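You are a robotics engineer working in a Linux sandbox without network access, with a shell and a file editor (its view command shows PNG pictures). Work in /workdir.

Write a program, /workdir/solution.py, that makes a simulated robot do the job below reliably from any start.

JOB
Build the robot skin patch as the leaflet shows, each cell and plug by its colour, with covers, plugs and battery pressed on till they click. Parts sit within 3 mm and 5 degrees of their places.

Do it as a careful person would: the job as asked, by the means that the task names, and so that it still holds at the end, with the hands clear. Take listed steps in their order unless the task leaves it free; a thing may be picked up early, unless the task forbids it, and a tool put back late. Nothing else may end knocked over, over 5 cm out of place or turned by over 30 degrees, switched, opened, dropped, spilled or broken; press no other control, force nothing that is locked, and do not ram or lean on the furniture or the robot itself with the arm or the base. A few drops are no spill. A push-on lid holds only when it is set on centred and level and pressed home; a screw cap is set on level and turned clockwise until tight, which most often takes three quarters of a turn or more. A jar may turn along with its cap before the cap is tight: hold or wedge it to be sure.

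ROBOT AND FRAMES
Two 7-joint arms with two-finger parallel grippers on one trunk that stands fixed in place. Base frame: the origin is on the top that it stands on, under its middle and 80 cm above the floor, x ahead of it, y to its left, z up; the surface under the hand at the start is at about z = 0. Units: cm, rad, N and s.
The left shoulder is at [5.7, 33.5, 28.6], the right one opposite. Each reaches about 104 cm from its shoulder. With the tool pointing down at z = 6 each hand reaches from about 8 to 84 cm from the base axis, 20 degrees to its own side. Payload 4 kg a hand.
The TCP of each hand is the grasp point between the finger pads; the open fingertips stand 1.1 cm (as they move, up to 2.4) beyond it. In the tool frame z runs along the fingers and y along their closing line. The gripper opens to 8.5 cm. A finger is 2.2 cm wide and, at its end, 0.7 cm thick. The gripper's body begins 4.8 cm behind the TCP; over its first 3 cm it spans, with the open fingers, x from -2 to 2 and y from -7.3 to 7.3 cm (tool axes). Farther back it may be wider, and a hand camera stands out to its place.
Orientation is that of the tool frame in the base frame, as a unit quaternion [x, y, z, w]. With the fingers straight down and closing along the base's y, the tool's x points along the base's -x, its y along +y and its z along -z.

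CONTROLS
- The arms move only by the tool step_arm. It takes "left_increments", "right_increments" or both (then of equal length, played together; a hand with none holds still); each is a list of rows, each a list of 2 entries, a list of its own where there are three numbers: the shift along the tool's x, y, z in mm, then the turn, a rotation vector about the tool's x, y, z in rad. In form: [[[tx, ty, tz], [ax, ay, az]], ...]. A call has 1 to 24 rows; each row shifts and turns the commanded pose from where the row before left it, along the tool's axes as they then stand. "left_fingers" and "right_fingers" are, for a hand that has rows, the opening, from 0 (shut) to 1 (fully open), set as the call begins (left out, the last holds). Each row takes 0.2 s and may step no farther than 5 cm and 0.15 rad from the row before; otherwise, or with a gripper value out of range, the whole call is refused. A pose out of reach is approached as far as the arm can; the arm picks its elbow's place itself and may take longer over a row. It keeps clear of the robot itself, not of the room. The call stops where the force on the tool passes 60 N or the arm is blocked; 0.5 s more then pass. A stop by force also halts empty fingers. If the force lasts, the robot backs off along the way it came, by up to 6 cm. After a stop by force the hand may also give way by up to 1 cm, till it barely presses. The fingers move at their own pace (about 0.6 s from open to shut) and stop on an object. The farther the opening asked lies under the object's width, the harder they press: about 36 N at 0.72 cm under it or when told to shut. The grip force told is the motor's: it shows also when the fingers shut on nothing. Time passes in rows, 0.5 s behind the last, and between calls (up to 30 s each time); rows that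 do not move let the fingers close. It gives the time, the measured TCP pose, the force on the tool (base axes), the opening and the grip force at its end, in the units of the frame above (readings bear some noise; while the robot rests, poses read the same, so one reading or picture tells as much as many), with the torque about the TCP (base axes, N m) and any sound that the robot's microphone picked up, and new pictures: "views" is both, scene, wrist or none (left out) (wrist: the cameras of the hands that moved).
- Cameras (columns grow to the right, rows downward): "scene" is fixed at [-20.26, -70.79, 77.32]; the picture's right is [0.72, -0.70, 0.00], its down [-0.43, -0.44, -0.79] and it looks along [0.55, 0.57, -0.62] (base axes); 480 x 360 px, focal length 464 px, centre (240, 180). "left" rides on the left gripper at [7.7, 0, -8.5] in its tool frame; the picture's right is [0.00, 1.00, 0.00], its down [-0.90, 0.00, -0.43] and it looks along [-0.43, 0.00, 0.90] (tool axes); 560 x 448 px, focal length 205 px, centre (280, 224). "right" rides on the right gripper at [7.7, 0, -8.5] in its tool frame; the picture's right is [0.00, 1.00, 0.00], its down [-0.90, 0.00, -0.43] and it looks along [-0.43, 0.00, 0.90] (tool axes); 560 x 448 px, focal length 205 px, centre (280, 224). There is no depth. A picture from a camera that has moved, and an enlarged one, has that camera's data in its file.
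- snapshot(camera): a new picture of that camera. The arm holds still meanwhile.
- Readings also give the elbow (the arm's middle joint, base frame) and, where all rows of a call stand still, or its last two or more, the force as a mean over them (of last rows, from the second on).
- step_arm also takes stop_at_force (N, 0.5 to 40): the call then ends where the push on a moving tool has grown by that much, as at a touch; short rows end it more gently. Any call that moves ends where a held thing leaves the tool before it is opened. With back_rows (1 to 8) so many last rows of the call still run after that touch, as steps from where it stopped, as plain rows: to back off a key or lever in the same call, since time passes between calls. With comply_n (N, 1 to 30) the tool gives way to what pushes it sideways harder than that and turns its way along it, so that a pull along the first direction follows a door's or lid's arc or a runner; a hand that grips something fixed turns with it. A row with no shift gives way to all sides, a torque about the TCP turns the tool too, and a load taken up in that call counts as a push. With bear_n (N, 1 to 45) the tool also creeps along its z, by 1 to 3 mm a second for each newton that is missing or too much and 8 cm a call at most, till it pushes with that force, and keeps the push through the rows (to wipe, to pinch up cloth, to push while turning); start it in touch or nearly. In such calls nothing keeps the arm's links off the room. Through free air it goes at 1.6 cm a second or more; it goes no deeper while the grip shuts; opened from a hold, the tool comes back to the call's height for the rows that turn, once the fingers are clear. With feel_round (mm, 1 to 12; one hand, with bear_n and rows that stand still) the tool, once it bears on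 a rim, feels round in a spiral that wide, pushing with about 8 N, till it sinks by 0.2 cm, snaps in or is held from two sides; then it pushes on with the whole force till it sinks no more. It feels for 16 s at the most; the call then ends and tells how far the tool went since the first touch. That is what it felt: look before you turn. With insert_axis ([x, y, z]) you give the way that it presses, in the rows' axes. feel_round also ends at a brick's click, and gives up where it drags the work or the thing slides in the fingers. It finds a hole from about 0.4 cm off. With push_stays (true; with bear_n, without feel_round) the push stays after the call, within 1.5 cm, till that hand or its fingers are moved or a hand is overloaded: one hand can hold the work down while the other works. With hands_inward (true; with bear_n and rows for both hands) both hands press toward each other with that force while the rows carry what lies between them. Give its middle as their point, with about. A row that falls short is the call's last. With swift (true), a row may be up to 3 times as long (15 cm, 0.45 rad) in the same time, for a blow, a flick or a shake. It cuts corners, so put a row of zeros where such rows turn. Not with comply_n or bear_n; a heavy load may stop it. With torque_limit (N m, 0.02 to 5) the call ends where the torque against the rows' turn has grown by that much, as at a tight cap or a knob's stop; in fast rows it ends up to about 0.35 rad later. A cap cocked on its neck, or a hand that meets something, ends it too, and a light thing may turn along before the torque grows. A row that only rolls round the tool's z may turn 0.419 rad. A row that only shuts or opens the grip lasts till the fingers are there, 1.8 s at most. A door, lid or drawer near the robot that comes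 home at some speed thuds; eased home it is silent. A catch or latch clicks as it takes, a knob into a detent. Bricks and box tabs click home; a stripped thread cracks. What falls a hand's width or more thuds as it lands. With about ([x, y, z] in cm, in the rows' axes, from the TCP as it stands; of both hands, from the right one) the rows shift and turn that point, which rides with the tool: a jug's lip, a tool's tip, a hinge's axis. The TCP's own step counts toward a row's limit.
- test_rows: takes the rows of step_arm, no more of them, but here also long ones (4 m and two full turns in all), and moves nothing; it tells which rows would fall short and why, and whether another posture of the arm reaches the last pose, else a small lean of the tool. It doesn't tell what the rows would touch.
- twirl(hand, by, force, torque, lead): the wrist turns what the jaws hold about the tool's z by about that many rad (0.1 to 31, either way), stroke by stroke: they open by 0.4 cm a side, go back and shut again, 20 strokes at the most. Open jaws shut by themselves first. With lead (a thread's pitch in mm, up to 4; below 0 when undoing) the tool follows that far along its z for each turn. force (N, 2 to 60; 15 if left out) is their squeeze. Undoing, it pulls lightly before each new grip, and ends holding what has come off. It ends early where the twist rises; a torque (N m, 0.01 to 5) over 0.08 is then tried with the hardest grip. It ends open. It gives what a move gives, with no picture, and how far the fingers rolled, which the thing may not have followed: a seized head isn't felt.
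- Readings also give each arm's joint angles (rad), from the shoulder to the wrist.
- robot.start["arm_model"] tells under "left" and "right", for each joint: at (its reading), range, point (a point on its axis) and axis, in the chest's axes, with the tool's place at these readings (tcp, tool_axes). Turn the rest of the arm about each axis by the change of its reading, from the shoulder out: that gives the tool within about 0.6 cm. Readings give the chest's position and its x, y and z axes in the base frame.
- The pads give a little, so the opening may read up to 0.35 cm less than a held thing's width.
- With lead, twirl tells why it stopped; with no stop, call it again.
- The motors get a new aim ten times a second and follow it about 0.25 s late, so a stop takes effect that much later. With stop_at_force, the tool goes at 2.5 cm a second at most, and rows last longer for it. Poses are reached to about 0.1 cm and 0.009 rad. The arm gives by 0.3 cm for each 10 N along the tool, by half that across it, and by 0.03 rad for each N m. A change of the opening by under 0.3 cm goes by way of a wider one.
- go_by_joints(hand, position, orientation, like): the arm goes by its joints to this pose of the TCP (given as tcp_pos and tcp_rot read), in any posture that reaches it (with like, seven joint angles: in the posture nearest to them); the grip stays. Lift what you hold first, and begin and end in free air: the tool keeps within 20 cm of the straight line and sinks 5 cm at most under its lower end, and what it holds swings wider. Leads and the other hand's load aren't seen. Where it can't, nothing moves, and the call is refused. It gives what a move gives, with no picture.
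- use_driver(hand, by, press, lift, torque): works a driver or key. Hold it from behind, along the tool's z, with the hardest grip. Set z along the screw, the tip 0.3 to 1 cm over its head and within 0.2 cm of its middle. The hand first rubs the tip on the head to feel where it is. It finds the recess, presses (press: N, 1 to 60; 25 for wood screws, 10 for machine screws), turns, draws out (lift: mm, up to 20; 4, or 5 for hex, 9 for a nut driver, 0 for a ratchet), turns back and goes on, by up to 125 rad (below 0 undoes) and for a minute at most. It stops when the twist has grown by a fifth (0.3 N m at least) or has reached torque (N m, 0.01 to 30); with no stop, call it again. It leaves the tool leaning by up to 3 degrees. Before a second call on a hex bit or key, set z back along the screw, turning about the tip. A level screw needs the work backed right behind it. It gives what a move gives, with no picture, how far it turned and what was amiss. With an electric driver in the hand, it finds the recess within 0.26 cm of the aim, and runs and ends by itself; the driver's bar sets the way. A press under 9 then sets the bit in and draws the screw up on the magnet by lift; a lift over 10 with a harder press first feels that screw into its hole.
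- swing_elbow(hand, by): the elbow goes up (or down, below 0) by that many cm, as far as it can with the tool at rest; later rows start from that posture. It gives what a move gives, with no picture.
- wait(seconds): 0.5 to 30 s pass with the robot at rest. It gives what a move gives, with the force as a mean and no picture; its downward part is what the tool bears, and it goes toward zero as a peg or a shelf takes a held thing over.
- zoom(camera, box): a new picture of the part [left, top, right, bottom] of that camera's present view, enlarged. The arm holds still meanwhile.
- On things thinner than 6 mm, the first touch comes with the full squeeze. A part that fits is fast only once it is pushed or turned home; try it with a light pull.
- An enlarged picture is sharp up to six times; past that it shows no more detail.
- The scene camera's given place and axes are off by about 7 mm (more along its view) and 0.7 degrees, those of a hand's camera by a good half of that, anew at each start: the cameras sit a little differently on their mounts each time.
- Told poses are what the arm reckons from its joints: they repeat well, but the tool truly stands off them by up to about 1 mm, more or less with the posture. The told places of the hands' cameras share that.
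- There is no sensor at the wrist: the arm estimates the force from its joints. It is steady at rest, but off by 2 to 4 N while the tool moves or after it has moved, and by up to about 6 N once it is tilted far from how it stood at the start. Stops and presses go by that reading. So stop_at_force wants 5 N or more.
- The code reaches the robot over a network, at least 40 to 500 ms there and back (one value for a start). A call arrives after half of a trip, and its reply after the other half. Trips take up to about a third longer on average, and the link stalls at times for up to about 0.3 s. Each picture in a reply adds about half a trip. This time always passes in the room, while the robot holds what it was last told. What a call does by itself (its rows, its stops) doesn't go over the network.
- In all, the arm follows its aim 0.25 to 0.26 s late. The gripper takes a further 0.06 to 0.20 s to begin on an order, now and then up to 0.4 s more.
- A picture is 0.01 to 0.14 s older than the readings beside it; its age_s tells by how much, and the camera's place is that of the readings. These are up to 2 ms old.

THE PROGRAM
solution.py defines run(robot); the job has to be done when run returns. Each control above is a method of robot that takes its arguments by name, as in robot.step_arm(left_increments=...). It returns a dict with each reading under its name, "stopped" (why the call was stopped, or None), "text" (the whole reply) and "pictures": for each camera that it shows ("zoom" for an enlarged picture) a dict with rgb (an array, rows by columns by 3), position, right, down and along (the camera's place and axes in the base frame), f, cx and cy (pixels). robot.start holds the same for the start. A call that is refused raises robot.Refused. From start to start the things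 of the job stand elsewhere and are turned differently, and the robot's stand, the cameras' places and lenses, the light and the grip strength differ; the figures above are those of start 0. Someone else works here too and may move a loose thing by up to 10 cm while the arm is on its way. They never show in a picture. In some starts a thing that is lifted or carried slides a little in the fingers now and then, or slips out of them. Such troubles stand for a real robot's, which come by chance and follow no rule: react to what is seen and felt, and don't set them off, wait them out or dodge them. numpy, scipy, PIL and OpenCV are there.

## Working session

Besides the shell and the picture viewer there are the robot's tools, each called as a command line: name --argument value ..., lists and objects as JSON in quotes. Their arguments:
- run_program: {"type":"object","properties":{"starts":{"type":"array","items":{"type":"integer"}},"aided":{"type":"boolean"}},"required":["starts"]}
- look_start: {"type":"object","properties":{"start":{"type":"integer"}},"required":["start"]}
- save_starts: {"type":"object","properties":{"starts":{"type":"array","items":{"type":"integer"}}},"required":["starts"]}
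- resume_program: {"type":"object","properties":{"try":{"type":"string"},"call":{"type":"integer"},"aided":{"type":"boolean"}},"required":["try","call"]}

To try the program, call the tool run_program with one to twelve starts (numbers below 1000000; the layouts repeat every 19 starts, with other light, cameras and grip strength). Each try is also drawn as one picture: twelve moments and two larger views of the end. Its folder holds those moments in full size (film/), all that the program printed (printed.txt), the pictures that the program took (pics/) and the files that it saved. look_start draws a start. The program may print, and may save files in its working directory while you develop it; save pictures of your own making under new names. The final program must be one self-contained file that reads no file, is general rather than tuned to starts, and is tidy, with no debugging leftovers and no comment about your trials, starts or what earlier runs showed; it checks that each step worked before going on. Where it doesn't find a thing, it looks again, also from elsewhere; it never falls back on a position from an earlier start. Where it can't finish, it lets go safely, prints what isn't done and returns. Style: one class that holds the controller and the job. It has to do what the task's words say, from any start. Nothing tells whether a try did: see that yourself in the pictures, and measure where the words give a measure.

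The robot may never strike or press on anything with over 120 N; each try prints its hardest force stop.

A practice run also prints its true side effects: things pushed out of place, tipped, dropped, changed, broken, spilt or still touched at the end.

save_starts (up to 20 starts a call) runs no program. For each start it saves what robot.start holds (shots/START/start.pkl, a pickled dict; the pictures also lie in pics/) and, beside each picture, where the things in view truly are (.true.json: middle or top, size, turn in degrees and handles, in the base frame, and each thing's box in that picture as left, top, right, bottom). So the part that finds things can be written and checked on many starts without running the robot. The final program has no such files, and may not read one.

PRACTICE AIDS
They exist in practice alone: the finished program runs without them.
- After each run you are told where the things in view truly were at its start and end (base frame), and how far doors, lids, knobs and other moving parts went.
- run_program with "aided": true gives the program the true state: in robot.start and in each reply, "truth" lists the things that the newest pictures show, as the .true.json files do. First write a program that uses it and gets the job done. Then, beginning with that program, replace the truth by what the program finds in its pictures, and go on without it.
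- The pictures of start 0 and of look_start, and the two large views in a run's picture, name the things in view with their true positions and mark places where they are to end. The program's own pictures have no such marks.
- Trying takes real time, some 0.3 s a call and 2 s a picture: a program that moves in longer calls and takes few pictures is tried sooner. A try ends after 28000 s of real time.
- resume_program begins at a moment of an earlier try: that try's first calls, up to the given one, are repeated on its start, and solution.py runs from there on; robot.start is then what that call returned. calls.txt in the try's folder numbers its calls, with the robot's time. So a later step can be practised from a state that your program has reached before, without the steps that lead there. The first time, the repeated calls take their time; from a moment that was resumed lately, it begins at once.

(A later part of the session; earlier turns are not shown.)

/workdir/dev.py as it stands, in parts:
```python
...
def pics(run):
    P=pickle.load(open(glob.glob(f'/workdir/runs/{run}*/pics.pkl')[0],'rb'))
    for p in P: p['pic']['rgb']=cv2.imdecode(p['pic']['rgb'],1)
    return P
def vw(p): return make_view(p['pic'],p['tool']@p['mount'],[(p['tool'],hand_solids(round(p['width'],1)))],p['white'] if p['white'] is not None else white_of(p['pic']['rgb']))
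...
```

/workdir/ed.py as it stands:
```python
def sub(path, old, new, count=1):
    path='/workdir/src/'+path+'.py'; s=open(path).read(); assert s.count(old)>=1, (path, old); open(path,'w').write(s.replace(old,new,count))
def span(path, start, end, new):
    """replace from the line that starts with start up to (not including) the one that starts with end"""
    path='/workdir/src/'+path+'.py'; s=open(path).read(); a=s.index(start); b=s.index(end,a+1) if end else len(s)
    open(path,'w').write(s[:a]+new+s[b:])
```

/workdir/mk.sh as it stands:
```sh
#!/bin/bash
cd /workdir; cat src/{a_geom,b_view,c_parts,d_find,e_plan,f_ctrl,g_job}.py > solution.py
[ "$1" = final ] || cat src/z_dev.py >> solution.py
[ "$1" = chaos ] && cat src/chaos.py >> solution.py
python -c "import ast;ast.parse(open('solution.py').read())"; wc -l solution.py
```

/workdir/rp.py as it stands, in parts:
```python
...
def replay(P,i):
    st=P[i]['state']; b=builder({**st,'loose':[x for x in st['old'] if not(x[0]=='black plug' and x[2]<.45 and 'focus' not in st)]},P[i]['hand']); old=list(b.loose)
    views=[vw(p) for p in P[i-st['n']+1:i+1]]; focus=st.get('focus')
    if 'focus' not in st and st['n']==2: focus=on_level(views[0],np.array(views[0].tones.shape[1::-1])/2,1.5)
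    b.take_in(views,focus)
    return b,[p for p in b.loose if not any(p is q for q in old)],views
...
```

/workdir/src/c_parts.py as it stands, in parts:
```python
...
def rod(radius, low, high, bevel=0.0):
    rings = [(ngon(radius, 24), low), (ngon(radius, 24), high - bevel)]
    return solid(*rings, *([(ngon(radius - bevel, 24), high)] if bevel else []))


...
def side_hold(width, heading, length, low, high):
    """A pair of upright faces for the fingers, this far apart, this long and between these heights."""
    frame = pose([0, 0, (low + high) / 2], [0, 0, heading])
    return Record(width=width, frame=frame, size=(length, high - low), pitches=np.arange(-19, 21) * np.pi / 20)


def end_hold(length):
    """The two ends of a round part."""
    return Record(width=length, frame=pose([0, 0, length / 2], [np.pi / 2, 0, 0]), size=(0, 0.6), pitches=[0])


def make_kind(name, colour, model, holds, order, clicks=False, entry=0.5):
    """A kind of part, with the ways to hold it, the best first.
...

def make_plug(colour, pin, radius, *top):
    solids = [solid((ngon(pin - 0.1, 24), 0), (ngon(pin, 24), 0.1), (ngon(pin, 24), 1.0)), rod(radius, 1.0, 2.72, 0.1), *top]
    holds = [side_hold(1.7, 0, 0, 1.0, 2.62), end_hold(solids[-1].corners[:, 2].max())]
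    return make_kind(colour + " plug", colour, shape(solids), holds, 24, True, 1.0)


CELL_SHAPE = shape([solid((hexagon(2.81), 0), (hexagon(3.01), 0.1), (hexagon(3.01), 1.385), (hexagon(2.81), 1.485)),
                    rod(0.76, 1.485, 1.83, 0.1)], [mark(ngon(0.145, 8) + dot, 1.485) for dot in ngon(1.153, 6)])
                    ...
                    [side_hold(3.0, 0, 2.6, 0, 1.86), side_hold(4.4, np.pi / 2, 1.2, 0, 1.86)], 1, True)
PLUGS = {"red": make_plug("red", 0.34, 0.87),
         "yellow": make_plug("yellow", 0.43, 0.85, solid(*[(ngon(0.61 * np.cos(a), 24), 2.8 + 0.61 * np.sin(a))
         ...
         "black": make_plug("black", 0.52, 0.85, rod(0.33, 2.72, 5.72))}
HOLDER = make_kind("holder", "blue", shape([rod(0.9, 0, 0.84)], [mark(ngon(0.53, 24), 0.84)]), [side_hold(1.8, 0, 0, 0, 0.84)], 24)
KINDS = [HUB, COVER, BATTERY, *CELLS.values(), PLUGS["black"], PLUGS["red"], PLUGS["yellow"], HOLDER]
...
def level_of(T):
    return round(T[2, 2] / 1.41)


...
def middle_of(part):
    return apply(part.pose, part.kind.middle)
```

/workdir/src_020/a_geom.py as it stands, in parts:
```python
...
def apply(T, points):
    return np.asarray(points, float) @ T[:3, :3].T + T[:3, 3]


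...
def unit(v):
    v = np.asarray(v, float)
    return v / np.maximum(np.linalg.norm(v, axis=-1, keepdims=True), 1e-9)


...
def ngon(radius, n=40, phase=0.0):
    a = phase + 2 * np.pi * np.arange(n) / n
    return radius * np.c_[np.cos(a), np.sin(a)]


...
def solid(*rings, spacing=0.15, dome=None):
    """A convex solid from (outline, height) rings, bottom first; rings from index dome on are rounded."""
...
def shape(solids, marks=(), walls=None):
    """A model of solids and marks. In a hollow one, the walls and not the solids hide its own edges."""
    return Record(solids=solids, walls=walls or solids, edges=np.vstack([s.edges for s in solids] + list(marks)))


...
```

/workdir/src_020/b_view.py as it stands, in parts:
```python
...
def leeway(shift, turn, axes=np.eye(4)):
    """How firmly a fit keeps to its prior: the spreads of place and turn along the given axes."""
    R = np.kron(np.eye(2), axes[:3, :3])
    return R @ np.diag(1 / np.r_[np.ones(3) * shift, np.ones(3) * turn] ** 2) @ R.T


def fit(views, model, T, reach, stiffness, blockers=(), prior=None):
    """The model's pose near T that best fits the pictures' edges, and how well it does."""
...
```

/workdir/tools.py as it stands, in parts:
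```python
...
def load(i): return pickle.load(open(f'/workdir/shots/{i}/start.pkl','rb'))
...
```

```bash
cd /workdir && cat > t33.py <<'E'
from dev import *
from multiprocessing import Pool
D=pickle.load(open('tmp/plugs.pkl','rb'))
def model(pin,radius,ra=None,top=2.72,bev=.1,low=1.0,ball=None,bz=2.8):
    s=[solid((ngon(pin-.1,24),0),(ngon(pin,24),.1),(ngon(pin,24),low)),rod(radius,low,top,bev)]
    if ra: s.append(rod(ra,top,top+3))
    if ball: s.append(solid(*[(ngon(ball*np.cos(a),24),bz+ball*np.sin(a)) for a in np.linspace(-.13,1.4,6)],dome=1))
    return shape(s)
V={}
def ev(a):
    name,kw=a; m=model(**kw); r=[]
    for k,d in enumerate(D):
        if d['name']!=name: continue
        if k not in V: V[k]=vw(d['p'])
        v=V[k]; T,s=fit([v],m,d['prior'],.4,leeway([.6,.1,.6],[.03,.3,.03],d['p']['tool']))
        los=unit(v.eye-d['true'][:3,3]); r.append([s,(T-d['true'])[:3,3]@los,(T-d['prior'])[:3,3]@los,(T-d['true'])[2,3],np.hypot(*(T-d['true'])[:2,3])])
    r=np.array(r); return f"{kw} n{len(r)} s{r[:,0].mean():.3f} los-true {r[:,1].mean():.2f}±{r[:,1].std():.2f} los-prior {r[:,2].mean():.2f}±{r[:,2].std():.2f} z {r[:,3].mean():.2f} xy {r[:,4].mean():.2f} max {r[:,4].max():.2f}"
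if __name__=='__main__':
    name=sys.argv[1]; base=eval(sys.argv[2]); jobs=[(name,base)]+[(name,{**base,k:v}) for k,vs in eval(sys.argv[3]).items() for v in vs]
    with Pool(2) as p:
        for o in p.imap(ev,jobs): print(o)
E
OMP_NUM_THREADS=1 python t33.py "black plug" "dict(pin=.52,radius=.85,ra=.33)" "dict(ra=[.34,.35,.36,.37],radius=[.83,.87,.89],pin=[.5,.54,.56],top=[2.66,2.78,2.84],bev=[.05,.15],low=[.9,1.1])"
```

```text
{'pin': 0.52, 'radius': 0.85, 'ra': 0.33} n34 s0.645 los-true 0.35±0.12 los-prior 0.23±0.10 z 0.33 xy 0.16 max 0.50
{'pin': 0.52, 'radius': 0.85, 'ra': 0.34} n34 s0.688 los-true 0.24±0.07 los-prior 0.12±0.06 z 0.25 xy 0.10 max 0.36
{'pin': 0.52, 'radius': 0.85, 'ra': 0.35} n34 s0.660 los-true 0.17±0.07 los-prior 0.05±0.06 z 0.19 xy 0.07 max 0.31
{'pin': 0.52, 'radius': 0.85, 'ra': 0.36} n34 s0.574 los-true 0.10±0.07 los-prior -0.02±0.07 z 0.14 xy 0.06 max 0.25
{'pin': 0.52, 'radius': 0.85, 'ra': 0.37} n34 s0.517 los-true 0.17±0.11 los-prior 0.05±0.11 z 0.19 xy 0.08 max 0.32
{'pin': 0.52, 'radius': 0.83, 'ra': 0.33} n34 s0.662 los-true 0.45±0.08 los-prior 0.33±0.06 z 0.41 xy 0.21 max 0.51
{'pin': 0.52, 'radius': 0.87, 'ra': 0.33} n34 s0.615 los-true 0.31±0.17 los-prior 0.19±0.16 z 0.30 xy 0.16 max 0.52
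{'pin': 0.52, 'radius': 0.89, 'ra': 0.33} n34 s0.585 los-true 0.37±0.19 los-prior 0.25±0.17 z 0.34 xy 0.19 max 0.59
{'pin': 0.5, 'radius': 0.85, 'ra': 0.33} n34 s0.638 los-true 0.33±0.10 los-prior 0.21±0.09 z 0.31 xy 0.16 max 0.43
{'pin': 0.54, 'radius': 0.85, 'ra': 0.33} n34 s0.635 los-true 0.34±0.13 los-prior 0.22±0.11 z 0.33 xy 0.14 max 0.53
{'pin': 0.56, 'radius': 0.85, 'ra': 0.33} n34 s0.604 los-true 0.31±0.12 los-prior 0.19±0.11 z 0.33 xy 0.12 max 0.43
{'pin': 0.52, 'radius': 0.85, 'ra': 0.33, 'top': 2.66} n34 s0.631 los-true 0.44±0.11 los-prior 0.32±0.09 z 0.40 xy 0.22 max 0.52
{'pin': 0.52, 'radius': 0.85, 'ra': 0.33, 'top': 2.78} n34 s0.638 los-true 0.24±0.14 los-prior 0.12±0.12 z 0.26 xy 0.11 max 0.47
{'pin': 0.52, 'radius': 0.85, 'ra': 0.33, 'top': 2.84} n34 s0.618 los-true 0.20±0.12 los-prior 0.08±0.11 z 0.23 xy 0.09 max 0.39
{'pin': 0.52, 'radius': 0.85, 'ra': 0.33, 'bev': 0.05} n34 s0.594 los-true 0.48±0.14 los-prior 0.35±0.15 z 0.43 xy 0.23 max 0.59
{'pin': 0.52, 'radius': 0.85, 'ra': 0.33, 'bev': 0.15} n34 s0.625 los-true 0.52±0.10 los-prior 0.40±0.09 z 0.48 xy 0.24 max 0.51
{'pin': 0.52, 'radius': 0.85, 'ra': 0.33, 'low': 0.9} n34 s0.592 los-true 0.29±0.10 los-prior 0.17±0.09 z 0.29 xy 0.12 max 0.39
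{'pin': 0.52, 'radius': 0.85, 'ra': 0.33, 'low': 1.1} n34 s0.584 los-true 0.32±0.13 los-prior 0.20±0.11 z 0.31 xy 0.15 max 0.43
```

```bash
cd /workdir && export OMP_NUM_THREADS=1; python t33.py "black plug" "dict(pin=.53,radius=.85,ra=.35,top=2.78,low=1.02)" "dict(ra=[.345,.355],radius=[.84,.86],pin=[.52,.54,.55],top=[2.74,2.82,2.86],bev=[.08,.12],low=[.98,1.06,1.1])"; python t33.py "red plug" "dict(pin=.34,radius=.87)" "dict(radius=[.84,.85,.86,.88],pin=[.33,.35,.36],top=[2.68,2.76,2.8],bev=[.08,.12],low=[.96,1.04])";  python t33.py "yellow plug" "dict(pin=.43,radius=.85,ball=.61)" "dict(radius=[.84,.86,.87],pin=[.42,.44,.45],top=[2.68,2.76,2.8],ball=[.6,.62,.63],bz=[2.75,2.85,2.9],low=[.96,1.04])"
```

```text
{'pin': 0.53, 'radius': 0.85, 'ra': 0.35, 'top': 2.78, 'low': 1.02} n34 s0.659 los-true 0.04±0.07 los-prior -0.08±0.07 z 0.10 xy 0.09 max 0.22
{'pin': 0.53, 'radius': 0.85, 'ra': 0.345, 'top': 2.78, 'low': 1.02} n34 s0.676 los-true 0.07±0.07 los-prior -0.05±0.07 z 0.12 xy 0.08 max 0.22
{'pin': 0.53, 'radius': 0.85, 'ra': 0.355, 'top': 2.78, 'low': 1.02} n34 s0.627 los-true 0.00±0.07 los-prior -0.12±0.06 z 0.07 xy 0.10 max 0.23
{'pin': 0.53, 'radius': 0.84, 'ra': 0.35, 'top': 2.78, 'low': 1.02} n34 s0.630 los-true 0.10±0.07 los-prior -0.02±0.07 z 0.15 xy 0.07 max 0.23
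{'pin': 0.53, 'radius': 0.86, 'ra': 0.35, 'top': 2.78, 'low': 1.02} n34 s0.678 los-true -0.03±0.07 los-prior -0.15±0.06 z 0.05 xy 0.12 max 0.23
{'pin': 0.52, 'radius': 0.85, 'ra': 0.35, 'top': 2.78, 'low': 1.02} n34 s0.662 los-true 0.05±0.07 los-prior -0.07±0.06 z 0.10 xy 0.08 max 0.22
{'pin': 0.54, 'radius': 0.85, 'ra': 0.35, 'top': 2.78, 'low': 1.02} n34 s0.653 los-true 0.02±0.07 los-prior -0.10±0.07 z 0.09 xy 0.10 max 0.23
{'pin': 0.55, 'radius': 0.85, 'ra': 0.35, 'top': 2.78, 'low': 1.02} n34 s0.645 los-true -0.00±0.08 los-prior -0.12±0.08 z 0.08 xy 0.12 max 0.24
{'pin': 0.53, 'radius': 0.85, 'ra': 0.35, 'top': 2.74, 'low': 1.02} n34 s0.645 los-true 0.11±0.07 los-prior -0.01±0.07 z 0.15 xy 0.07 max 0.23
{'pin': 0.53, 'radius': 0.85, 'ra': 0.35, 'top': 2.82, 'low': 1.02} n34 s0.671 los-true -0.06±0.08 los-prior -0.18±0.08 z 0.03 xy 0.14 max 0.24
{'pin': 0.53, 'radius': 0.85, 'ra': 0.35, 'top': 2.86, 'low': 1.02} n34 s0.669 los-true -0.15±0.09 los-prior -0.27±0.09 z -0.04 xy 0.20 max 0.33
{'pin': 0.53, 'radius': 0.85, 'ra': 0.35, 'top': 2.78, 'low': 1.02, 'bev': 0.08} n34 s0.637 los-true -0.05±0.07 los-prior -0.17±0.07 z 0.02 xy 0.12 max 0.23
{'pin': 0.53, 'radius': 0.85, 'ra': 0.35, 'top': 2.78, 'low': 1.02, 'bev': 0.12} n34 s0.606 los-true 0.11±0.08 los-prior -0.01±0.07 z 0.15 xy 0.07 max 0.24
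{'pin': 0.53, 'radius': 0.85, 'ra': 0.35, 'top': 2.78, 'low': 0.98} n34 s0.686 los-true -0.00±0.08 los-prior -0.12±0.07 z 0.07 xy 0.12 max 0.24
{'pin': 0.53, 'radius': 0.85, 'ra': 0.35, 'top': 2.78, 'low': 1.06} n34 s0.623 los-true 0.02±0.08 los-prior -0.10±0.09 z 0.08 xy 0.11 max 0.23
{'pin': 0.53, 'radius': 0.85, 'ra': 0.35, 'top': 2.78, 'low': 1.1} n34 s0.615 los-true 0.00±0.09 los-prior -0.12±0.08 z 0.08 xy 0.12 max 0.24
{'pin': 0.34, 'radius': 0.87} n35 s0.663 los-true 0.04±0.15 los-prior -0.08±0.09 z 0.05 xy 0.08 max 0.33
{'pin': 0.34, 'radius': 0.84} n35 s0.646 los-true 0.21±0.17 los-prior 0.09±0.12 z 0.18 xy 0.14 max 0.40
{'pin': 0.34, 'radius': 0.85} n35 s0.659 los-true 0.15±0.15 los-prior 0.03±0.10 z 0.13 xy 0.11 max 0.33
{'pin': 0.34, 'radius': 0.86} n35 s0.666 los-true 0.10±0.15 los-prior -0.02±0.09 z 0.09 xy 0.10 max 0.34
{'pin': 0.34, 'radius': 0.88} n35 s0.656 los-true -0.01±0.16 los-prior -0.13±0.11 z 0.01 xy 0.08 max 0.31
{'pin': 0.33, 'radius': 0.87} n35 s0.658 los-true 0.08±0.15 los-prior -0.04±0.09 z 0.07 xy 0.09 max 0.28
{'pin': 0.35, 'radius': 0.87} n35 s0.660 los-true 0.00±0.14 los-prior -0.11±0.09 z 0.04 xy 0.08 max 0.33
{'pin': 0.36, 'radius': 0.87} n35 s0.651 los-true -0.03±0.15 los-prior -0.15±0.09 z 0.02 xy 0.10 max 0.36
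{'pin': 0.34, 'radius': 0.87, 'top': 2.68} n35 s0.644 los-true 0.16±0.16 los-prior 0.04±0.11 z 0.13 xy 0.13 max 0.49
{'pin': 0.34, 'radius': 0.87, 'top': 2.76} n35 s0.686 los-true -0.07±0.14 los-prior -0.19±0.08 z -0.02 xy 0.10 max 0.43
{'pin': 0.34, 'radius': 0.87, 'top': 2.8} n35 s0.707 los-true -0.20±0.14 los-prior -0.32±0.08 z -0.10 xy 0.19 max 0.52
{'pin': 0.34, 'radius': 0.87, 'bev': 0.08} n35 s0.584 los-true 0.00±0.16 los-prior -0.12±0.10 z 0.02 xy 0.08 max 0.32
{'pin': 0.34, 'radius': 0.87, 'bev': 0.12} n35 s0.637 los-true 0.15±0.15 los-prior 0.03±0.09 z 0.13 xy 0.12 max 0.35
{'pin': 0.34, 'radius': 0.87, 'low': 0.96} n35 s0.731 los-true 0.03±0.13 los-prior -0.09±0.07 z 0.05 xy 0.07 max 0.29
{'pin': 0.34, 'radius': 0.87, 'low': 1.04} n35 s0.641 los-true 0.03±0.15 los-prior -0.09±0.10 z 0.05 xy 0.08 max 0.42
{'pin': 0.43, 'radius': 0.85, 'ball': 0.61} n34 s0.619 los-true 0.17±0.11 los-prior 0.05±0.13 z 0.16 xy 0.11 max 0.43
{'pin': 0.43, 'radius': 0.84, 'ball': 0.61} n34 s0.593 los-true 0.21±0.12 los-prior 0.09±0.13 z 0.20 xy 0.12 max 0.44
{'pin': 0.43, 'radius': 0.86, 'ball': 0.61} n34 s0.627 los-true 0.13±0.11 los-prior 0.01±0.14 z 0.13 xy 0.10 max 0.42
{'pin': 0.43, 'radius': 0.87, 'ball': 0.61} n34 s0.625 los-true 0.09±0.12 los-prior -0.03±0.15 z 0.10 xy 0.09 max 0.40
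{'pin': 0.42, 'radius': 0.85, 'ball': 0.61} n34 s0.612 los-true 0.19±0.11 los-prior 0.07±0.12 z 0.17 xy 0.12 max 0.44
{'pin': 0.44, 'radius': 0.85, 'ball': 0.61} n34 s0.622 los-true 0.14±0.12 los-prior 0.02±0.13 z 0.16 xy 0.10 max 0.42
{'pin': 0.45, 'radius': 0.85, 'ball': 0.61} n34 s0.619 los-true 0.12±0.12 los-prior -0.00±0.13 z 0.15 xy 0.09 max 0.41
{'pin': 0.43, 'radius': 0.85, 'ball': 0.61, 'top': 2.68} n34 s0.588 los-true 0.09±0.17 los-prior -0.03±0.12 z 0.13 xy 0.11 max 0.48
{'pin': 0.43, 'radius': 0.85, 'ball': 0.61, 'top': 2.76} n34 s0.633 los-true 0.20±0.14 los-prior 0.07±0.10 z 0.20 xy 0.14 max 0.43
{'pin': 0.43, 'radius': 0.85, 'ball': 0.61, 'top': 2.8} n34 s0.614 los-true 0.23±0.19 los-prior 0.11±0.15 z 0.22 xy 0.18 max 0.52
{'pin': 0.43, 'radius': 0.85, 'ball': 0.6} n34 s0.635 los-true 0.23±0.11 los-prior 0.11±0.12 z 0.20 xy 0.14 max 0.46
{'pin': 0.43, 'radius': 0.85, 'ball': 0.62} n34 s0.582 los-true 0.11±0.12 los-prior -0.01±0.12 z 0.13 xy 0.09 max 0.40
{'pin': 0.43, 'radius': 0.85, 'ball': 0.63} n34 s0.542 los-true 0.08±0.16 los-prior -0.04±0.15 z 0.11 xy 0.09 max 0.42
{'pin': 0.43, 'radius': 0.85, 'ball': 0.61, 'bz': 2.75} n34 s0.619 los-true 0.32±0.14 los-prior 0.20±0.12 z 0.27 xy 0.22 max 0.43
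{'pin': 0.43, 'radius': 0.85, 'ball': 0.61, 'bz': 2.85} n34 s0.575 los-true -0.01±0.15 los-prior -0.14±0.14 z 0.05 xy 0.12 max 0.51
{'pin': 0.43, 'radius': 0.85, 'ball': 0.61, 'bz': 2.9} n34 s0.535 los-true -0.17±0.24 los-prior -0.29±0.21 z -0.03 xy 0.22 max 0.76
{'pin': 0.43, 'radius': 0.85, 'ball': 0.61, 'low': 0.96} n34 s0.660 los-true 0.14±0.13 los-prior 0.02±0.10 z 0.16 xy 0.10 max 0.43
{'pin': 0.43, 'radius': 0.85, 'ball': 0.61, 'low': 1.04} n34 s0.607 los-true 0.14±0.14 los-prior 0.02±0.10 z 0.16 xy 0.11 max 0.46
```

```bash
cd /workdir && export OMP_NUM_THREADS=1; sed -i 's/low=1.0,ball=None,bz=2.8):/low=1.0,ball=None,bz=2.8,b=0.0):/; s/s=\[solid((ngon(pin-.1,24),0),(ngon(pin,24),.1),(ngon(pin,24),low))/s=[solid((ngon(pin-.1,24),b),(ngon(pin,24),b+.1),(ngon(pin,24),low))/' t33.py
python t33.py "red plug" "dict(pin=.34,radius=.86,top=2.79)" "dict(radius=[.84,.85,.87],pin=[.32,.33,.35],top=[2.76,2.82],b=[-.05,.05,.1,.15])" | sed 's/.*}/&/' | cut -c1-170;  python t33.py "black plug" "dict(pin=.52,radius=.86,ra=.345,top=2.79)" "dict(ra=[.34,.35],radius=[.85,.87],pin=[.5,.54],top=[2.76,2.82],b=[-.05,.05,.1,.15])"| cut -c1-170;  python t33.py "yellow plug" "dict(pin=.43,radius=.86,ball=.61,top=2.79,bz=2.87)" "dict(radius=[.85,.87],pin=[.42,.44],top=[2.76,2.82],ball=[.6,.62],bz=[2.83,2.91],b=[-.05,.05,.1,.15])"| cut -c1-170
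```

```text
{'pin': 0.34, 'radius': 0.86, 'top': 2.79} n35 s0.693 los-true -0.10±0.14 los-prior -0.22±0.10 z -0.03 xy 0.13 max 0.45
{'pin': 0.34, 'radius': 0.84, 'top': 2.79} n35 s0.652 los-true 0.04±0.17 los-prior -0.08±0.14 z 0.07 xy 0.08 max 0.33
{'pin': 0.34, 'radius': 0.85, 'top': 2.79} n35 s0.675 los-true -0.03±0.15 los-prior -0.15±0.12 z 0.02 xy 0.10 max 0.39
{'pin': 0.34, 'radius': 0.87, 'top': 2.79} n35 s0.704 los-true -0.17±0.14 los-prior -0.29±0.08 z -0.08 xy 0.17 max 0.50
{'pin': 0.32, 'radius': 0.86, 'top': 2.79} n35 s0.695 los-true -0.07±0.14 los-prior -0.19±0.09 z -0.02 xy 0.11 max 0.40
{'pin': 0.33, 'radius': 0.86, 'top': 2.79} n35 s0.696 los-true -0.08±0.14 los-prior -0.20±0.09 z -0.02 xy 0.12 max 0.42
{'pin': 0.35, 'radius': 0.86, 'top': 2.79} n35 s0.685 los-true -0.12±0.15 los-prior -0.24±0.10 z -0.04 xy 0.15 max 0.52
{'pin': 0.34, 'radius': 0.86, 'top': 2.76} n35 s0.682 los-true -0.01±0.15 los-prior -0.12±0.09 z 0.03 xy 0.09 max 0.41
{'pin': 0.34, 'radius': 0.86, 'top': 2.82} n35 s0.696 los-true -0.19±0.16 los-prior -0.31±0.12 z -0.09 xy 0.21 max 0.54
{'pin': 0.34, 'radius': 0.86, 'top': 2.79, 'b': -0.05} n35 s0.619 los-true -0.21±0.21 los-prior -0.32±0.17 z -0.07 xy 0.23 max 0.71
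{'pin': 0.34, 'radius': 0.86, 'top': 2.79, 'b': 0.05} n35 s0.745 los-true -0.03±0.13 los-prior -0.15±0.08 z -0.01 xy 0.08 max 0.34
{'pin': 0.34, 'radius': 0.86, 'top': 2.79, 'b': 0.1} n35 s0.700 los-true 0.05±0.13 los-prior -0.07±0.07 z 0.01 xy 0.09 max 0.23
{'pin': 0.34, 'radius': 0.86, 'top': 2.79, 'b': 0.15} n35 s0.635 los-true 0.23±0.16 los-prior 0.11±0.11 z 0.09 xy 0.24 max 0.38
{'pin': 0.52, 'radius': 0.86, 'ra': 0.345, 'top': 2.79} n34 s0.695 los-true -0.03±0.08 los-prior -0.15±0.07 z 0.04 xy 0.12 max 0.23
{'pin': 0.52, 'radius': 0.86, 'ra': 0.34, 'top': 2.79} n34 s0.673 los-true 0.02±0.09 los-prior -0.10±0.08 z 0.09 xy 0.10 max 0.23
{'pin': 0.52, 'radius': 0.86, 'ra': 0.35, 'top': 2.79} n34 s0.694 los-true -0.06±0.07 los-prior -0.18±0.07 z 0.02 xy 0.14 max 0.24
{'pin': 0.52, 'radius': 0.85, 'ra': 0.345, 'top': 2.79} n34 s0.694 los-true 0.03±0.07 los-prior -0.09±0.07 z 0.10 xy 0.09 max 0.23
{'pin': 0.52, 'radius': 0.87, 'ra': 0.345, 'top': 2.79} n34 s0.680 los-true -0.09±0.08 los-prior -0.21±0.07 z -0.00 xy 0.15 max 0.24
{'pin': 0.5, 'radius': 0.86, 'ra': 0.345, 'top': 2.79} n34 s0.681 los-true -0.02±0.07 los-prior -0.14±0.07 z 0.04 xy 0.11 max 0.24
{'pin': 0.54, 'radius': 0.86, 'ra': 0.345, 'top': 2.79} n34 s0.698 los-true -0.04±0.08 los-prior -0.16±0.07 z 0.04 xy 0.14 max 0.23
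{'pin': 0.52, 'radius': 0.86, 'ra': 0.345, 'top': 2.76} n34 s0.698 los-true 0.05±0.07 los-prior -0.07±0.06 z 0.10 xy 0.09 max 0.22
{'pin': 0.52, 'radius': 0.86, 'ra': 0.345, 'top': 2.82} n34 s0.684 los-true -0.10±0.08 los-prior -0.22±0.08 z -0.01 xy 0.16 max 0.25
{'pin': 0.52, 'radius': 0.86, 'ra': 0.345, 'top': 2.79, 'b': -0.05} n34 s0.673 los-true -0.03±0.10 los-prior -0.15±0.09 z 0.06 xy 0.14 max 0.24
{'pin': 0.52, 'radius': 0.86, 'ra': 0.345, 'top': 2.79, 'b': 0.05} n34 s0.688 los-true -0.00±0.07 los-prior -0.12±0.06 z 0.05 xy 0.10 max 0.23
{'pin': 0.52, 'radius': 0.86, 'ra': 0.345, 'top': 2.79, 'b': 0.1} n34 s0.656 los-true 0.08±0.07 los-prior -0.04±0.06 z 0.09 xy 0.07 max 0.28
{'pin': 0.52, 'radius': 0.86, 'ra': 0.345, 'top': 2.79, 'b': 0.15} n34 s0.641 los-true 0.19±0.09 los-prior 0.07±0.08 z 0.14 xy 0.14 max 0.42
{'pin': 0.43, 'radius': 0.86, 'ball': 0.61, 'top': 2.79, 'bz': 2.87} n34 s0.649 los-true -0.04±0.14 los-prior -0.17±0.09 z 0.03 xy 0.12 max 0.53
{'pin': 0.43, 'radius': 0.85, 'ball': 0.61, 'top': 2.79, 'bz': 2.87} n34 s0.637 los-true 0.00±0.15 los-prior -0.12±0.10 z 0.07 xy 0.10 max 0.51
{'pin': 0.43, 'radius': 0.87, 'ball': 0.61, 'top': 2.79, 'bz': 2.87} n34 s0.651 los-true -0.10±0.13 los-prior -0.22±0.11 z -0.00 xy 0.14 max 0.56
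{'pin': 0.42, 'radius': 0.86, 'ball': 0.61, 'top': 2.79, 'bz': 2.87} n34 s0.646 los-true -0.04±0.13 los-prior -0.16±0.11 z 0.03 xy 0.11 max 0.52
{'pin': 0.44, 'radius': 0.86, 'ball': 0.61, 'top': 2.79, 'bz': 2.87} n34 s0.653 los-true -0.06±0.14 los-prior -0.18±0.09 z 0.03 xy 0.13 max 0.54
{'pin': 0.43, 'radius': 0.86, 'ball': 0.61, 'top': 2.76, 'bz': 2.87} n34 s0.629 los-true -0.05±0.11 los-prior -0.17±0.12 z 0.02 xy 0.12 max 0.52
{'pin': 0.43, 'radius': 0.86, 'ball': 0.61, 'top': 2.82, 'bz': 2.87} n34 s0.658 los-true -0.01±0.19 los-prior -0.13±0.13 z 0.08 xy 0.11 max 0.72
{'pin': 0.43, 'radius': 0.86, 'ball': 0.6, 'top': 2.79, 'bz': 2.87} n34 s0.651 los-true 0.01±0.14 los-prior -0.11±0.11 z 0.08 xy 0.09 max 0.55
{'pin': 0.43, 'radius': 0.86, 'ball': 0.62, 'top': 2.79, 'bz': 2.87} n34 s0.630 los-true -0.10±0.13 los-prior -0.22±0.10 z -0.00 xy 0.15 max 0.57
{'pin': 0.43, 'radius': 0.86, 'ball': 0.61, 'top': 2.79, 'bz': 2.83} n34 s0.656 los-true 0.09±0.16 los-prior -0.03±0.12 z 0.13 xy 0.10 max 0.55
{'pin': 0.43, 'radius': 0.86, 'ball': 0.61, 'top': 2.79, 'bz': 2.91} n34 s0.619 los-true -0.16±0.15 los-prior -0.28±0.11 z -0.04 xy 0.19 max 0.66
{'pin': 0.43, 'radius': 0.86, 'ball': 0.61, 'top': 2.79, 'bz': 2.87, 'b': -0.05} n34 s0.617 los-true -0.10±0.13 los-prior -0.22±0.10 z 0.02 xy 0.16 max 0.64
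{'pin': 0.43, 'radius': 0.86, 'ball': 0.61, 'top': 2.79, 'bz': 2.87, 'b': 0.05} n34 s0.671 los-true -0.00±0.13 los-prior -0.12±0.11 z 0.04 xy 0.09 max 0.44
{'pin': 0.43, 'radius': 0.86, 'ball': 0.61, 'top': 2.79, 'bz': 2.87, 'b': 0.1} n34 s0.649 los-true 0.05±0.10 los-prior -0.07±0.11 z 0.04 xy 0.09 max 0.33
{'pin': 0.43, 'radius': 0.86, 'ball': 0.61, 'top': 2.79, 'bz': 2.87, 'b': 0.15} n34 s0.608 los-true 0.15±0.11 los-prior 0.03±0.15 z 0.07 xy 0.16 max 0.36
```

```bash
cd /workdir && export OMP_NUM_THREADS=1
python t33.py "red plug" "dict(pin=.34,radius=.86,top=2.76,b=.06)" "dict(top=[2.75,2.77],b=[.05,.07])" | cut -c1-170;  python t33.py "black plug" "dict(pin=.53,radius=.86,ra=.345,top=2.76,b=.06)" "dict(ra=[.35],top=[2.75,2.77],b=[.05,.07])"| cut -c1-170;  python t33.py "yellow plug" "dict(pin=.43,radius=.86,ball=.6,top=2.76,bz=2.83,b=.06)" "dict(top=[2.75,2.77],ball=[.61,.59],bz=[2.8,2.86])"| cut -c1-170; grep -n "0\.69\|1\.0, 2\.\|True, 1\.0\|2\.72" src/[a-g]_*.py | cut -c1-200
```

```text
{'pin': 0.34, 'radius': 0.86, 'top': 2.76, 'b': 0.06} n35 s0.745 los-true 0.10±0.13 los-prior -0.02±0.07 z 0.06 xy 0.10 max 0.22
{'pin': 0.34, 'radius': 0.86, 'top': 2.75, 'b': 0.06} n35 s0.742 los-true 0.13±0.13 los-prior 0.01±0.07 z 0.08 xy 0.13 max 0.24
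{'pin': 0.34, 'radius': 0.86, 'top': 2.77, 'b': 0.06} n35 s0.746 los-true 0.06±0.13 los-prior -0.06±0.07 z 0.04 xy 0.08 max 0.25
{'pin': 0.34, 'radius': 0.86, 'top': 2.76, 'b': 0.05} n35 s0.744 los-true 0.08±0.13 los-prior -0.04±0.07 z 0.06 xy 0.09 max 0.24
{'pin': 0.34, 'radius': 0.86, 'top': 2.76, 'b': 0.07} n35 s0.743 los-true 0.11±0.13 los-prior -0.01±0.07 z 0.06 xy 0.12 max 0.22
{'pin': 0.53, 'radius': 0.86, 'ra': 0.345, 'top': 2.76, 'b': 0.06} n34 s0.706 los-true 0.08±0.07 los-prior -0.04±0.06 z 0.11 xy 0.07 max 0.25
{'pin': 0.53, 'radius': 0.86, 'ra': 0.35, 'top': 2.76, 'b': 0.06} n34 s0.700 los-true 0.05±0.07 los-prior -0.07±0.06 z 0.08 xy 0.07 max 0.24
{'pin': 0.53, 'radius': 0.86, 'ra': 0.345, 'top': 2.75, 'b': 0.06} n34 s0.708 los-true 0.10±0.07 los-prior -0.02±0.06 z 0.12 xy 0.06 max 0.28
{'pin': 0.53, 'radius': 0.86, 'ra': 0.345, 'top': 2.77, 'b': 0.06} n34 s0.701 los-true 0.05±0.07 los-prior -0.07±0.06 z 0.09 xy 0.08 max 0.24
{'pin': 0.53, 'radius': 0.86, 'ra': 0.345, 'top': 2.76, 'b': 0.05} n34 s0.709 los-true 0.07±0.07 los-prior -0.05±0.06 z 0.10 xy 0.07 max 0.24
{'pin': 0.53, 'radius': 0.86, 'ra': 0.345, 'top': 2.76, 'b': 0.07} n34 s0.703 los-true 0.08±0.07 los-prior -0.04±0.06 z 0.11 xy 0.07 max 0.27
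{'pin': 0.43, 'radius': 0.86, 'ball': 0.6, 'top': 2.76, 'bz': 2.83, 'b': 0.06} n34 s0.663 los-true 0.16±0.11 los-prior 0.04±0.11 z 0.14 xy 0.14 max 0.29
{'pin': 0.43, 'radius': 0.86, 'ball': 0.6, 'top': 2.75, 'bz': 2.83, 'b': 0.06} n34 s0.672 los-true 0.16±0.11 los-prior 0.04±0.11 z 0.14 xy 0.13 max 0.27
{'pin': 0.43, 'radius': 0.86, 'ball': 0.6, 'top': 2.77, 'bz': 2.83, 'b': 0.06} n34 s0.675 los-true 0.17±0.12 los-prior 0.04±0.12 z 0.14 xy 0.14 max 0.29
{'pin': 0.43, 'radius': 0.86, 'ball': 0.61, 'top': 2.76, 'bz': 2.83, 'b': 0.06} n34 s0.662 los-true 0.11±0.10 los-prior -0.01±0.11 z 0.10 xy 0.10 max 0.30
{'pin': 0.43, 'radius': 0.86, 'ball': 0.59, 'top': 2.76, 'bz': 2.83, 'b': 0.06} n34 s0.650 los-true 0.22±0.14 los-prior 0.10±0.13 z 0.18 xy 0.18 max 0.34
{'pin': 0.43, 'radius': 0.86, 'ball': 0.6, 'top': 2.76, 'bz': 2.8, 'b': 0.06} n34 s0.662 los-true 0.26±0.15 los-prior 0.14±0.15 z 0.20 xy 0.20 max 0.34
{'pin': 0.43, 'radius': 0.86, 'ball': 0.6, 'top': 2.76, 'bz': 2.86, 'b': 0.06} n34 s0.672 los-true 0.08±0.10 los-prior -0.05±0.10 z 0.08 xy 0.08 max 0.36
src/c_parts.py:47:    solids = [solid((ngon(pin - 0.1, 24), 0), (ngon(pin, 24), 0.1), (ngon(pin, 24), 1.0)), rod(radius, 1.0, 2.72, 0.1), *top]
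src/c_parts.py:48:    holds = [side_hold(1.7, 0, 0, 1.0, 2.62), end_hold(solids[-1].corners[:, 2].max())]
src/c_parts.py:49:    return make_kind(colour + " plug", colour, shape(solids), holds, 24, True, 1.0)
src/c_parts.py:69:         "black": make_plug("black", 0.52, 0.85, rod(0.33, 2.72, 5.72))}
src/c_parts.py:83:             [(PLUGS[colour], [*(HUB_POCKET + [0, y]), 0.69]) for colour, (y, _) in SOCKETS.items()],
```

```bash
cd /workdir && export OMP_NUM_THREADS=1; python - <<'E'
from ed import *
span('c_parts','def make_plug','CELL_SHAPE','''def make_plug(colour, pin, *top):
    solids = [solid((ngon(pin - 0.1, 24), 0), (ngon(pin, 24), 0.1), (ngon(pin, 24), 0.94)), rod(0.86, 0.94, 2.71, 0.1), *top]
    holds = [side_hold(1.7, 0, 0, 1.0, 2.62), end_hold(solids[-1].corners[:, 2].max())]
    return make_kind(colour + " plug", colour, shape(solids), holds, 24, True, 1.0)


''')
span('c_parts','PLUGS = {','HOLDER =','''LAMP = solid(*[(ngon(0.605 * np.cos(a), 24), 2.79 + 0.605 * np.sin(a)) for a in np.linspace(-0.13, 1.4, 6)], dome=1)
PLUGS = {"red": make_plug("red", 0.34), "yellow": make_plug("yellow", 0.43, LAMP), "black": make_plug("black", 0.53, rod(0.35, 2.71, 5.72))}
''')
sub('c_parts','0.69]) for colour','0.75]) for colour')
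E
sed -n 44,72p src/c_parts.py | cut -c1-170
cat > t34.py <<'E'
"""replay take_ins that saw plugs and compare scores"""
import sys; sys.argv=sys.argv[:1]
from rp import *
def job(run):
    P=pics(run); out=[]
    for i,p in enumerate(P):
        if 'found' in p and any('plug' in f[0] for f in p['found']):
            b,new,_=replay(P,i)
            for n,T,s in p['found']:
                if 'plug' in n:
                    m=[q for q in new if q.kind.name==n]
                    out.append((run,i,n,p['state']['n'],level_of(T),s,m[0].score if m else 0,np.linalg.norm(middle_of(m[0])-apply(T,KN[n].middle)) if m else 9))
            out+=[(run,i,q.kind.name,p['state']['n'],level_of(q.pose),0,q.score,9) for q in new if 'plug' in q.kind.name and not any(f[0]==q.kind.name for f in p['found'])]
    return out
if __name__=='__main__':
    with Pool(2) as p: R=sum(p.map(job,[f'020_start{s}' for s in range(79,91)]+[f'019_start{s}' for s in range(68,78)]),[])
    for n in ('red plug','yellow plug','black plug'):
        for k in (5,2):
            a=np.array([r[5:] for r in R if r[2]==n and r[3]==k]); print(n,k,len(a),'old',np.percentile(a[:,0],[0,10,50]).round(2),'new',np.percentile(a[:,1],[0,10,50]).round(2),'moved',np.percentile(a[:,2],[50,100]).round(2))
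    for r in R:
        if r[7]>.3: print(r)
E
timeout 570 python t34.py
```

```text
def make_plug(colour, pin, *top):
    solids = [solid((ngon(pin - 0.1, 24), 0), (ngon(pin, 24), 0.1), (ngon(pin, 24), 0.94)), rod(0.86, 0.94, 2.71, 0.1), *top]
    holds = [side_hold(1.7, 0, 0, 1.0, 2.62), end_hold(solids[-1].corners[:, 2].max())]
    return make_kind(colour + " plug", colour, shape(solids), holds, 24, True, 1.0)


CELL_SHAPE = shape([solid((hexagon(2.81), 0), (hexagon(3.01), 0.1), (hexagon(3.01), 1.385), (hexagon(2.81), 1.485)),
                    rod(0.76, 1.485, 1.83, 0.1)], [mark(ngon(0.145, 8) + dot, 1.485) for dot in ngon(1.153, 6)])
CELL_HOLDS = [side_hold(3.0, np.pi / 2, 1.74, 0.1, 1.39), side_hold(3.4, 0, 0, 0.1, 1.39)]
CELLS = {colour: make_kind(colour + " cell", colour, CELL_SHAPE, CELL_HOLDS, 6) for colour in CELL_COLOURS}
COVER_HOLE = ngon(0.905, 80)  # many points, since the hole's depth alone tells which way up a cover lies
COVER_SHAPE = shape([solid((hexagon(4.19), 0), (hexagon(4.19), 1.72), (hexagon(3.95), 1.845))],
                    [mark(COVER_HOLE, 1.845), underside(COVER_HOLE, 1.59), underside(hexagon(3.89), 0)],
                    shell(hexagon(3.9), hexagon(4.19), 1.72))
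COVER = make_kind("cover", "white", COVER_SHAPE, [side_hold(4.16, np.pi / 2, 2.4, 0, 1.72), side_hold(4.75, 0, 0, 0, 1.72)], 6, True, 1.5)
HUB = make_kind("hub", "white", shape([solid((keyed(4.0, 10.88, 0.9), 0), (keyed(4.0, 10.88, 0.9), 1.69))],
                                      [mark(ngon(r, 30) + [0, y], 1.69) for y, mouth in SOCKETS.values() for r in (1.265, mouth)]),
                [side_hold(4.0, np.pi / 2, 9.0, 0, 1.69)], 1)
BATTERY = make_kind("battery", "teal", shape([solid((keyed(4.43, 3.02, 0.9), 0), (keyed(4.43, 3.02, 0.9), 1.86))]),
                    [side_hold(3.0, 0, 2.6, 0, 1.86), side_hold(4.4, np.pi / 2, 1.2, 0, 1.86)], 1, True)
LAMP = solid(*[(ngon(0.605 * np.cos(a), 24), 2.79 + 0.605 * np.sin(a)) for a in np.linspace(-0.13, 1.4, 6)], dome=1)
PLUGS = {"red": make_plug("red", 0.34), "yellow": make_plug("yellow", 0.43, LAMP), "black": make_plug("black", 0.53, rod(0.35, 2.71, 5.72))}
HOLDER = make_kind("holder", "blue", shape([rod(0.9, 0, 0.84)], [mark(ngon(0.53, 24), 0.84)]), [side_hold(1.8, 0, 0, 0, 0.84)], 24)
KINDS = [HUB, COVER, BATTERY, *CELLS.values(), PLUGS["black"], PLUGS["red"], PLUGS["yellow"], HOLDER]
CARRIER = shape([], [mark(ngon(0.81, 20) + spot, 0) for spot in [*SEATS, HUB_POCKET, BATTERY_POCKET]]
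                + [mark(ngon(0.178, 6) + seat + dot, 0) for seat in SEATS for dot in ngon(1.148, 6)]
                + [trace(a, b, 2.15) for k, a in enumerate(SEATS) for b in SEATS[:k] if np.linalg.norm(a - b) < 6]
red plug 5 25 old [0.46 0.5  0.63] new [0.48 0.5  0.63] moved [0.03 0.05]
red plug 2 33 old [0.44 0.53 0.62] new [0.45 0.51 0.61] moved [0.02 0.11]
yellow plug 5 25 old [0.   0.16 0.51] new [0.39 0.45 0.52] moved [0.02 9.  ]
yellow plug 2 43 old [0.46 0.49 0.55] new [0.   0.52 0.61] moved [0.01 9.  ]
black plug 5 32 old [0.34 0.47 0.57] new [0.34 0.47 0.56] moved [ 0.02 12.68]
black plug 2 41 old [0.51 0.54 0.64] new [0.51 0.54 0.63] moved [0.03 0.07]
('020_start80', 47, 'yellow plug', 2, 1, np.float64(0.5293661365047972), 0, 9)
('020_start82', 17, 'black plug', 5, 1, np.float64(0.60366448791094), np.float64(0.34460102037960416), np.float64(12.542214158951923))
('019_start71', 8, 'black plug', 5, 1, np.float64(0.34082093254044155), np.float64(0.684951450112296), np.float64(12.67642181815291))
('019_start71', 17, 'black plug', 5, 1, np.float64(0.34955218585374503), np.float64(0.6732585446821), np.float64(12.56622405465941))
('019_start72', 17, 'yellow plug', 5, 1, 0, np.float64(0.4429657815108665), 9)
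('019_start72', 22, 'yellow plug', 5, 1, 0, np.float64(0.44853398348575674), 9)
('019_start72', 37, 'yellow plug', 5, 1, 0, np.float64(0.4321159511035033), 9)
```

```bash
cd /workdir && ./mk.sh && rm -rf src_021 && cp -r src src_021
```

```text
1672 solution.py
```

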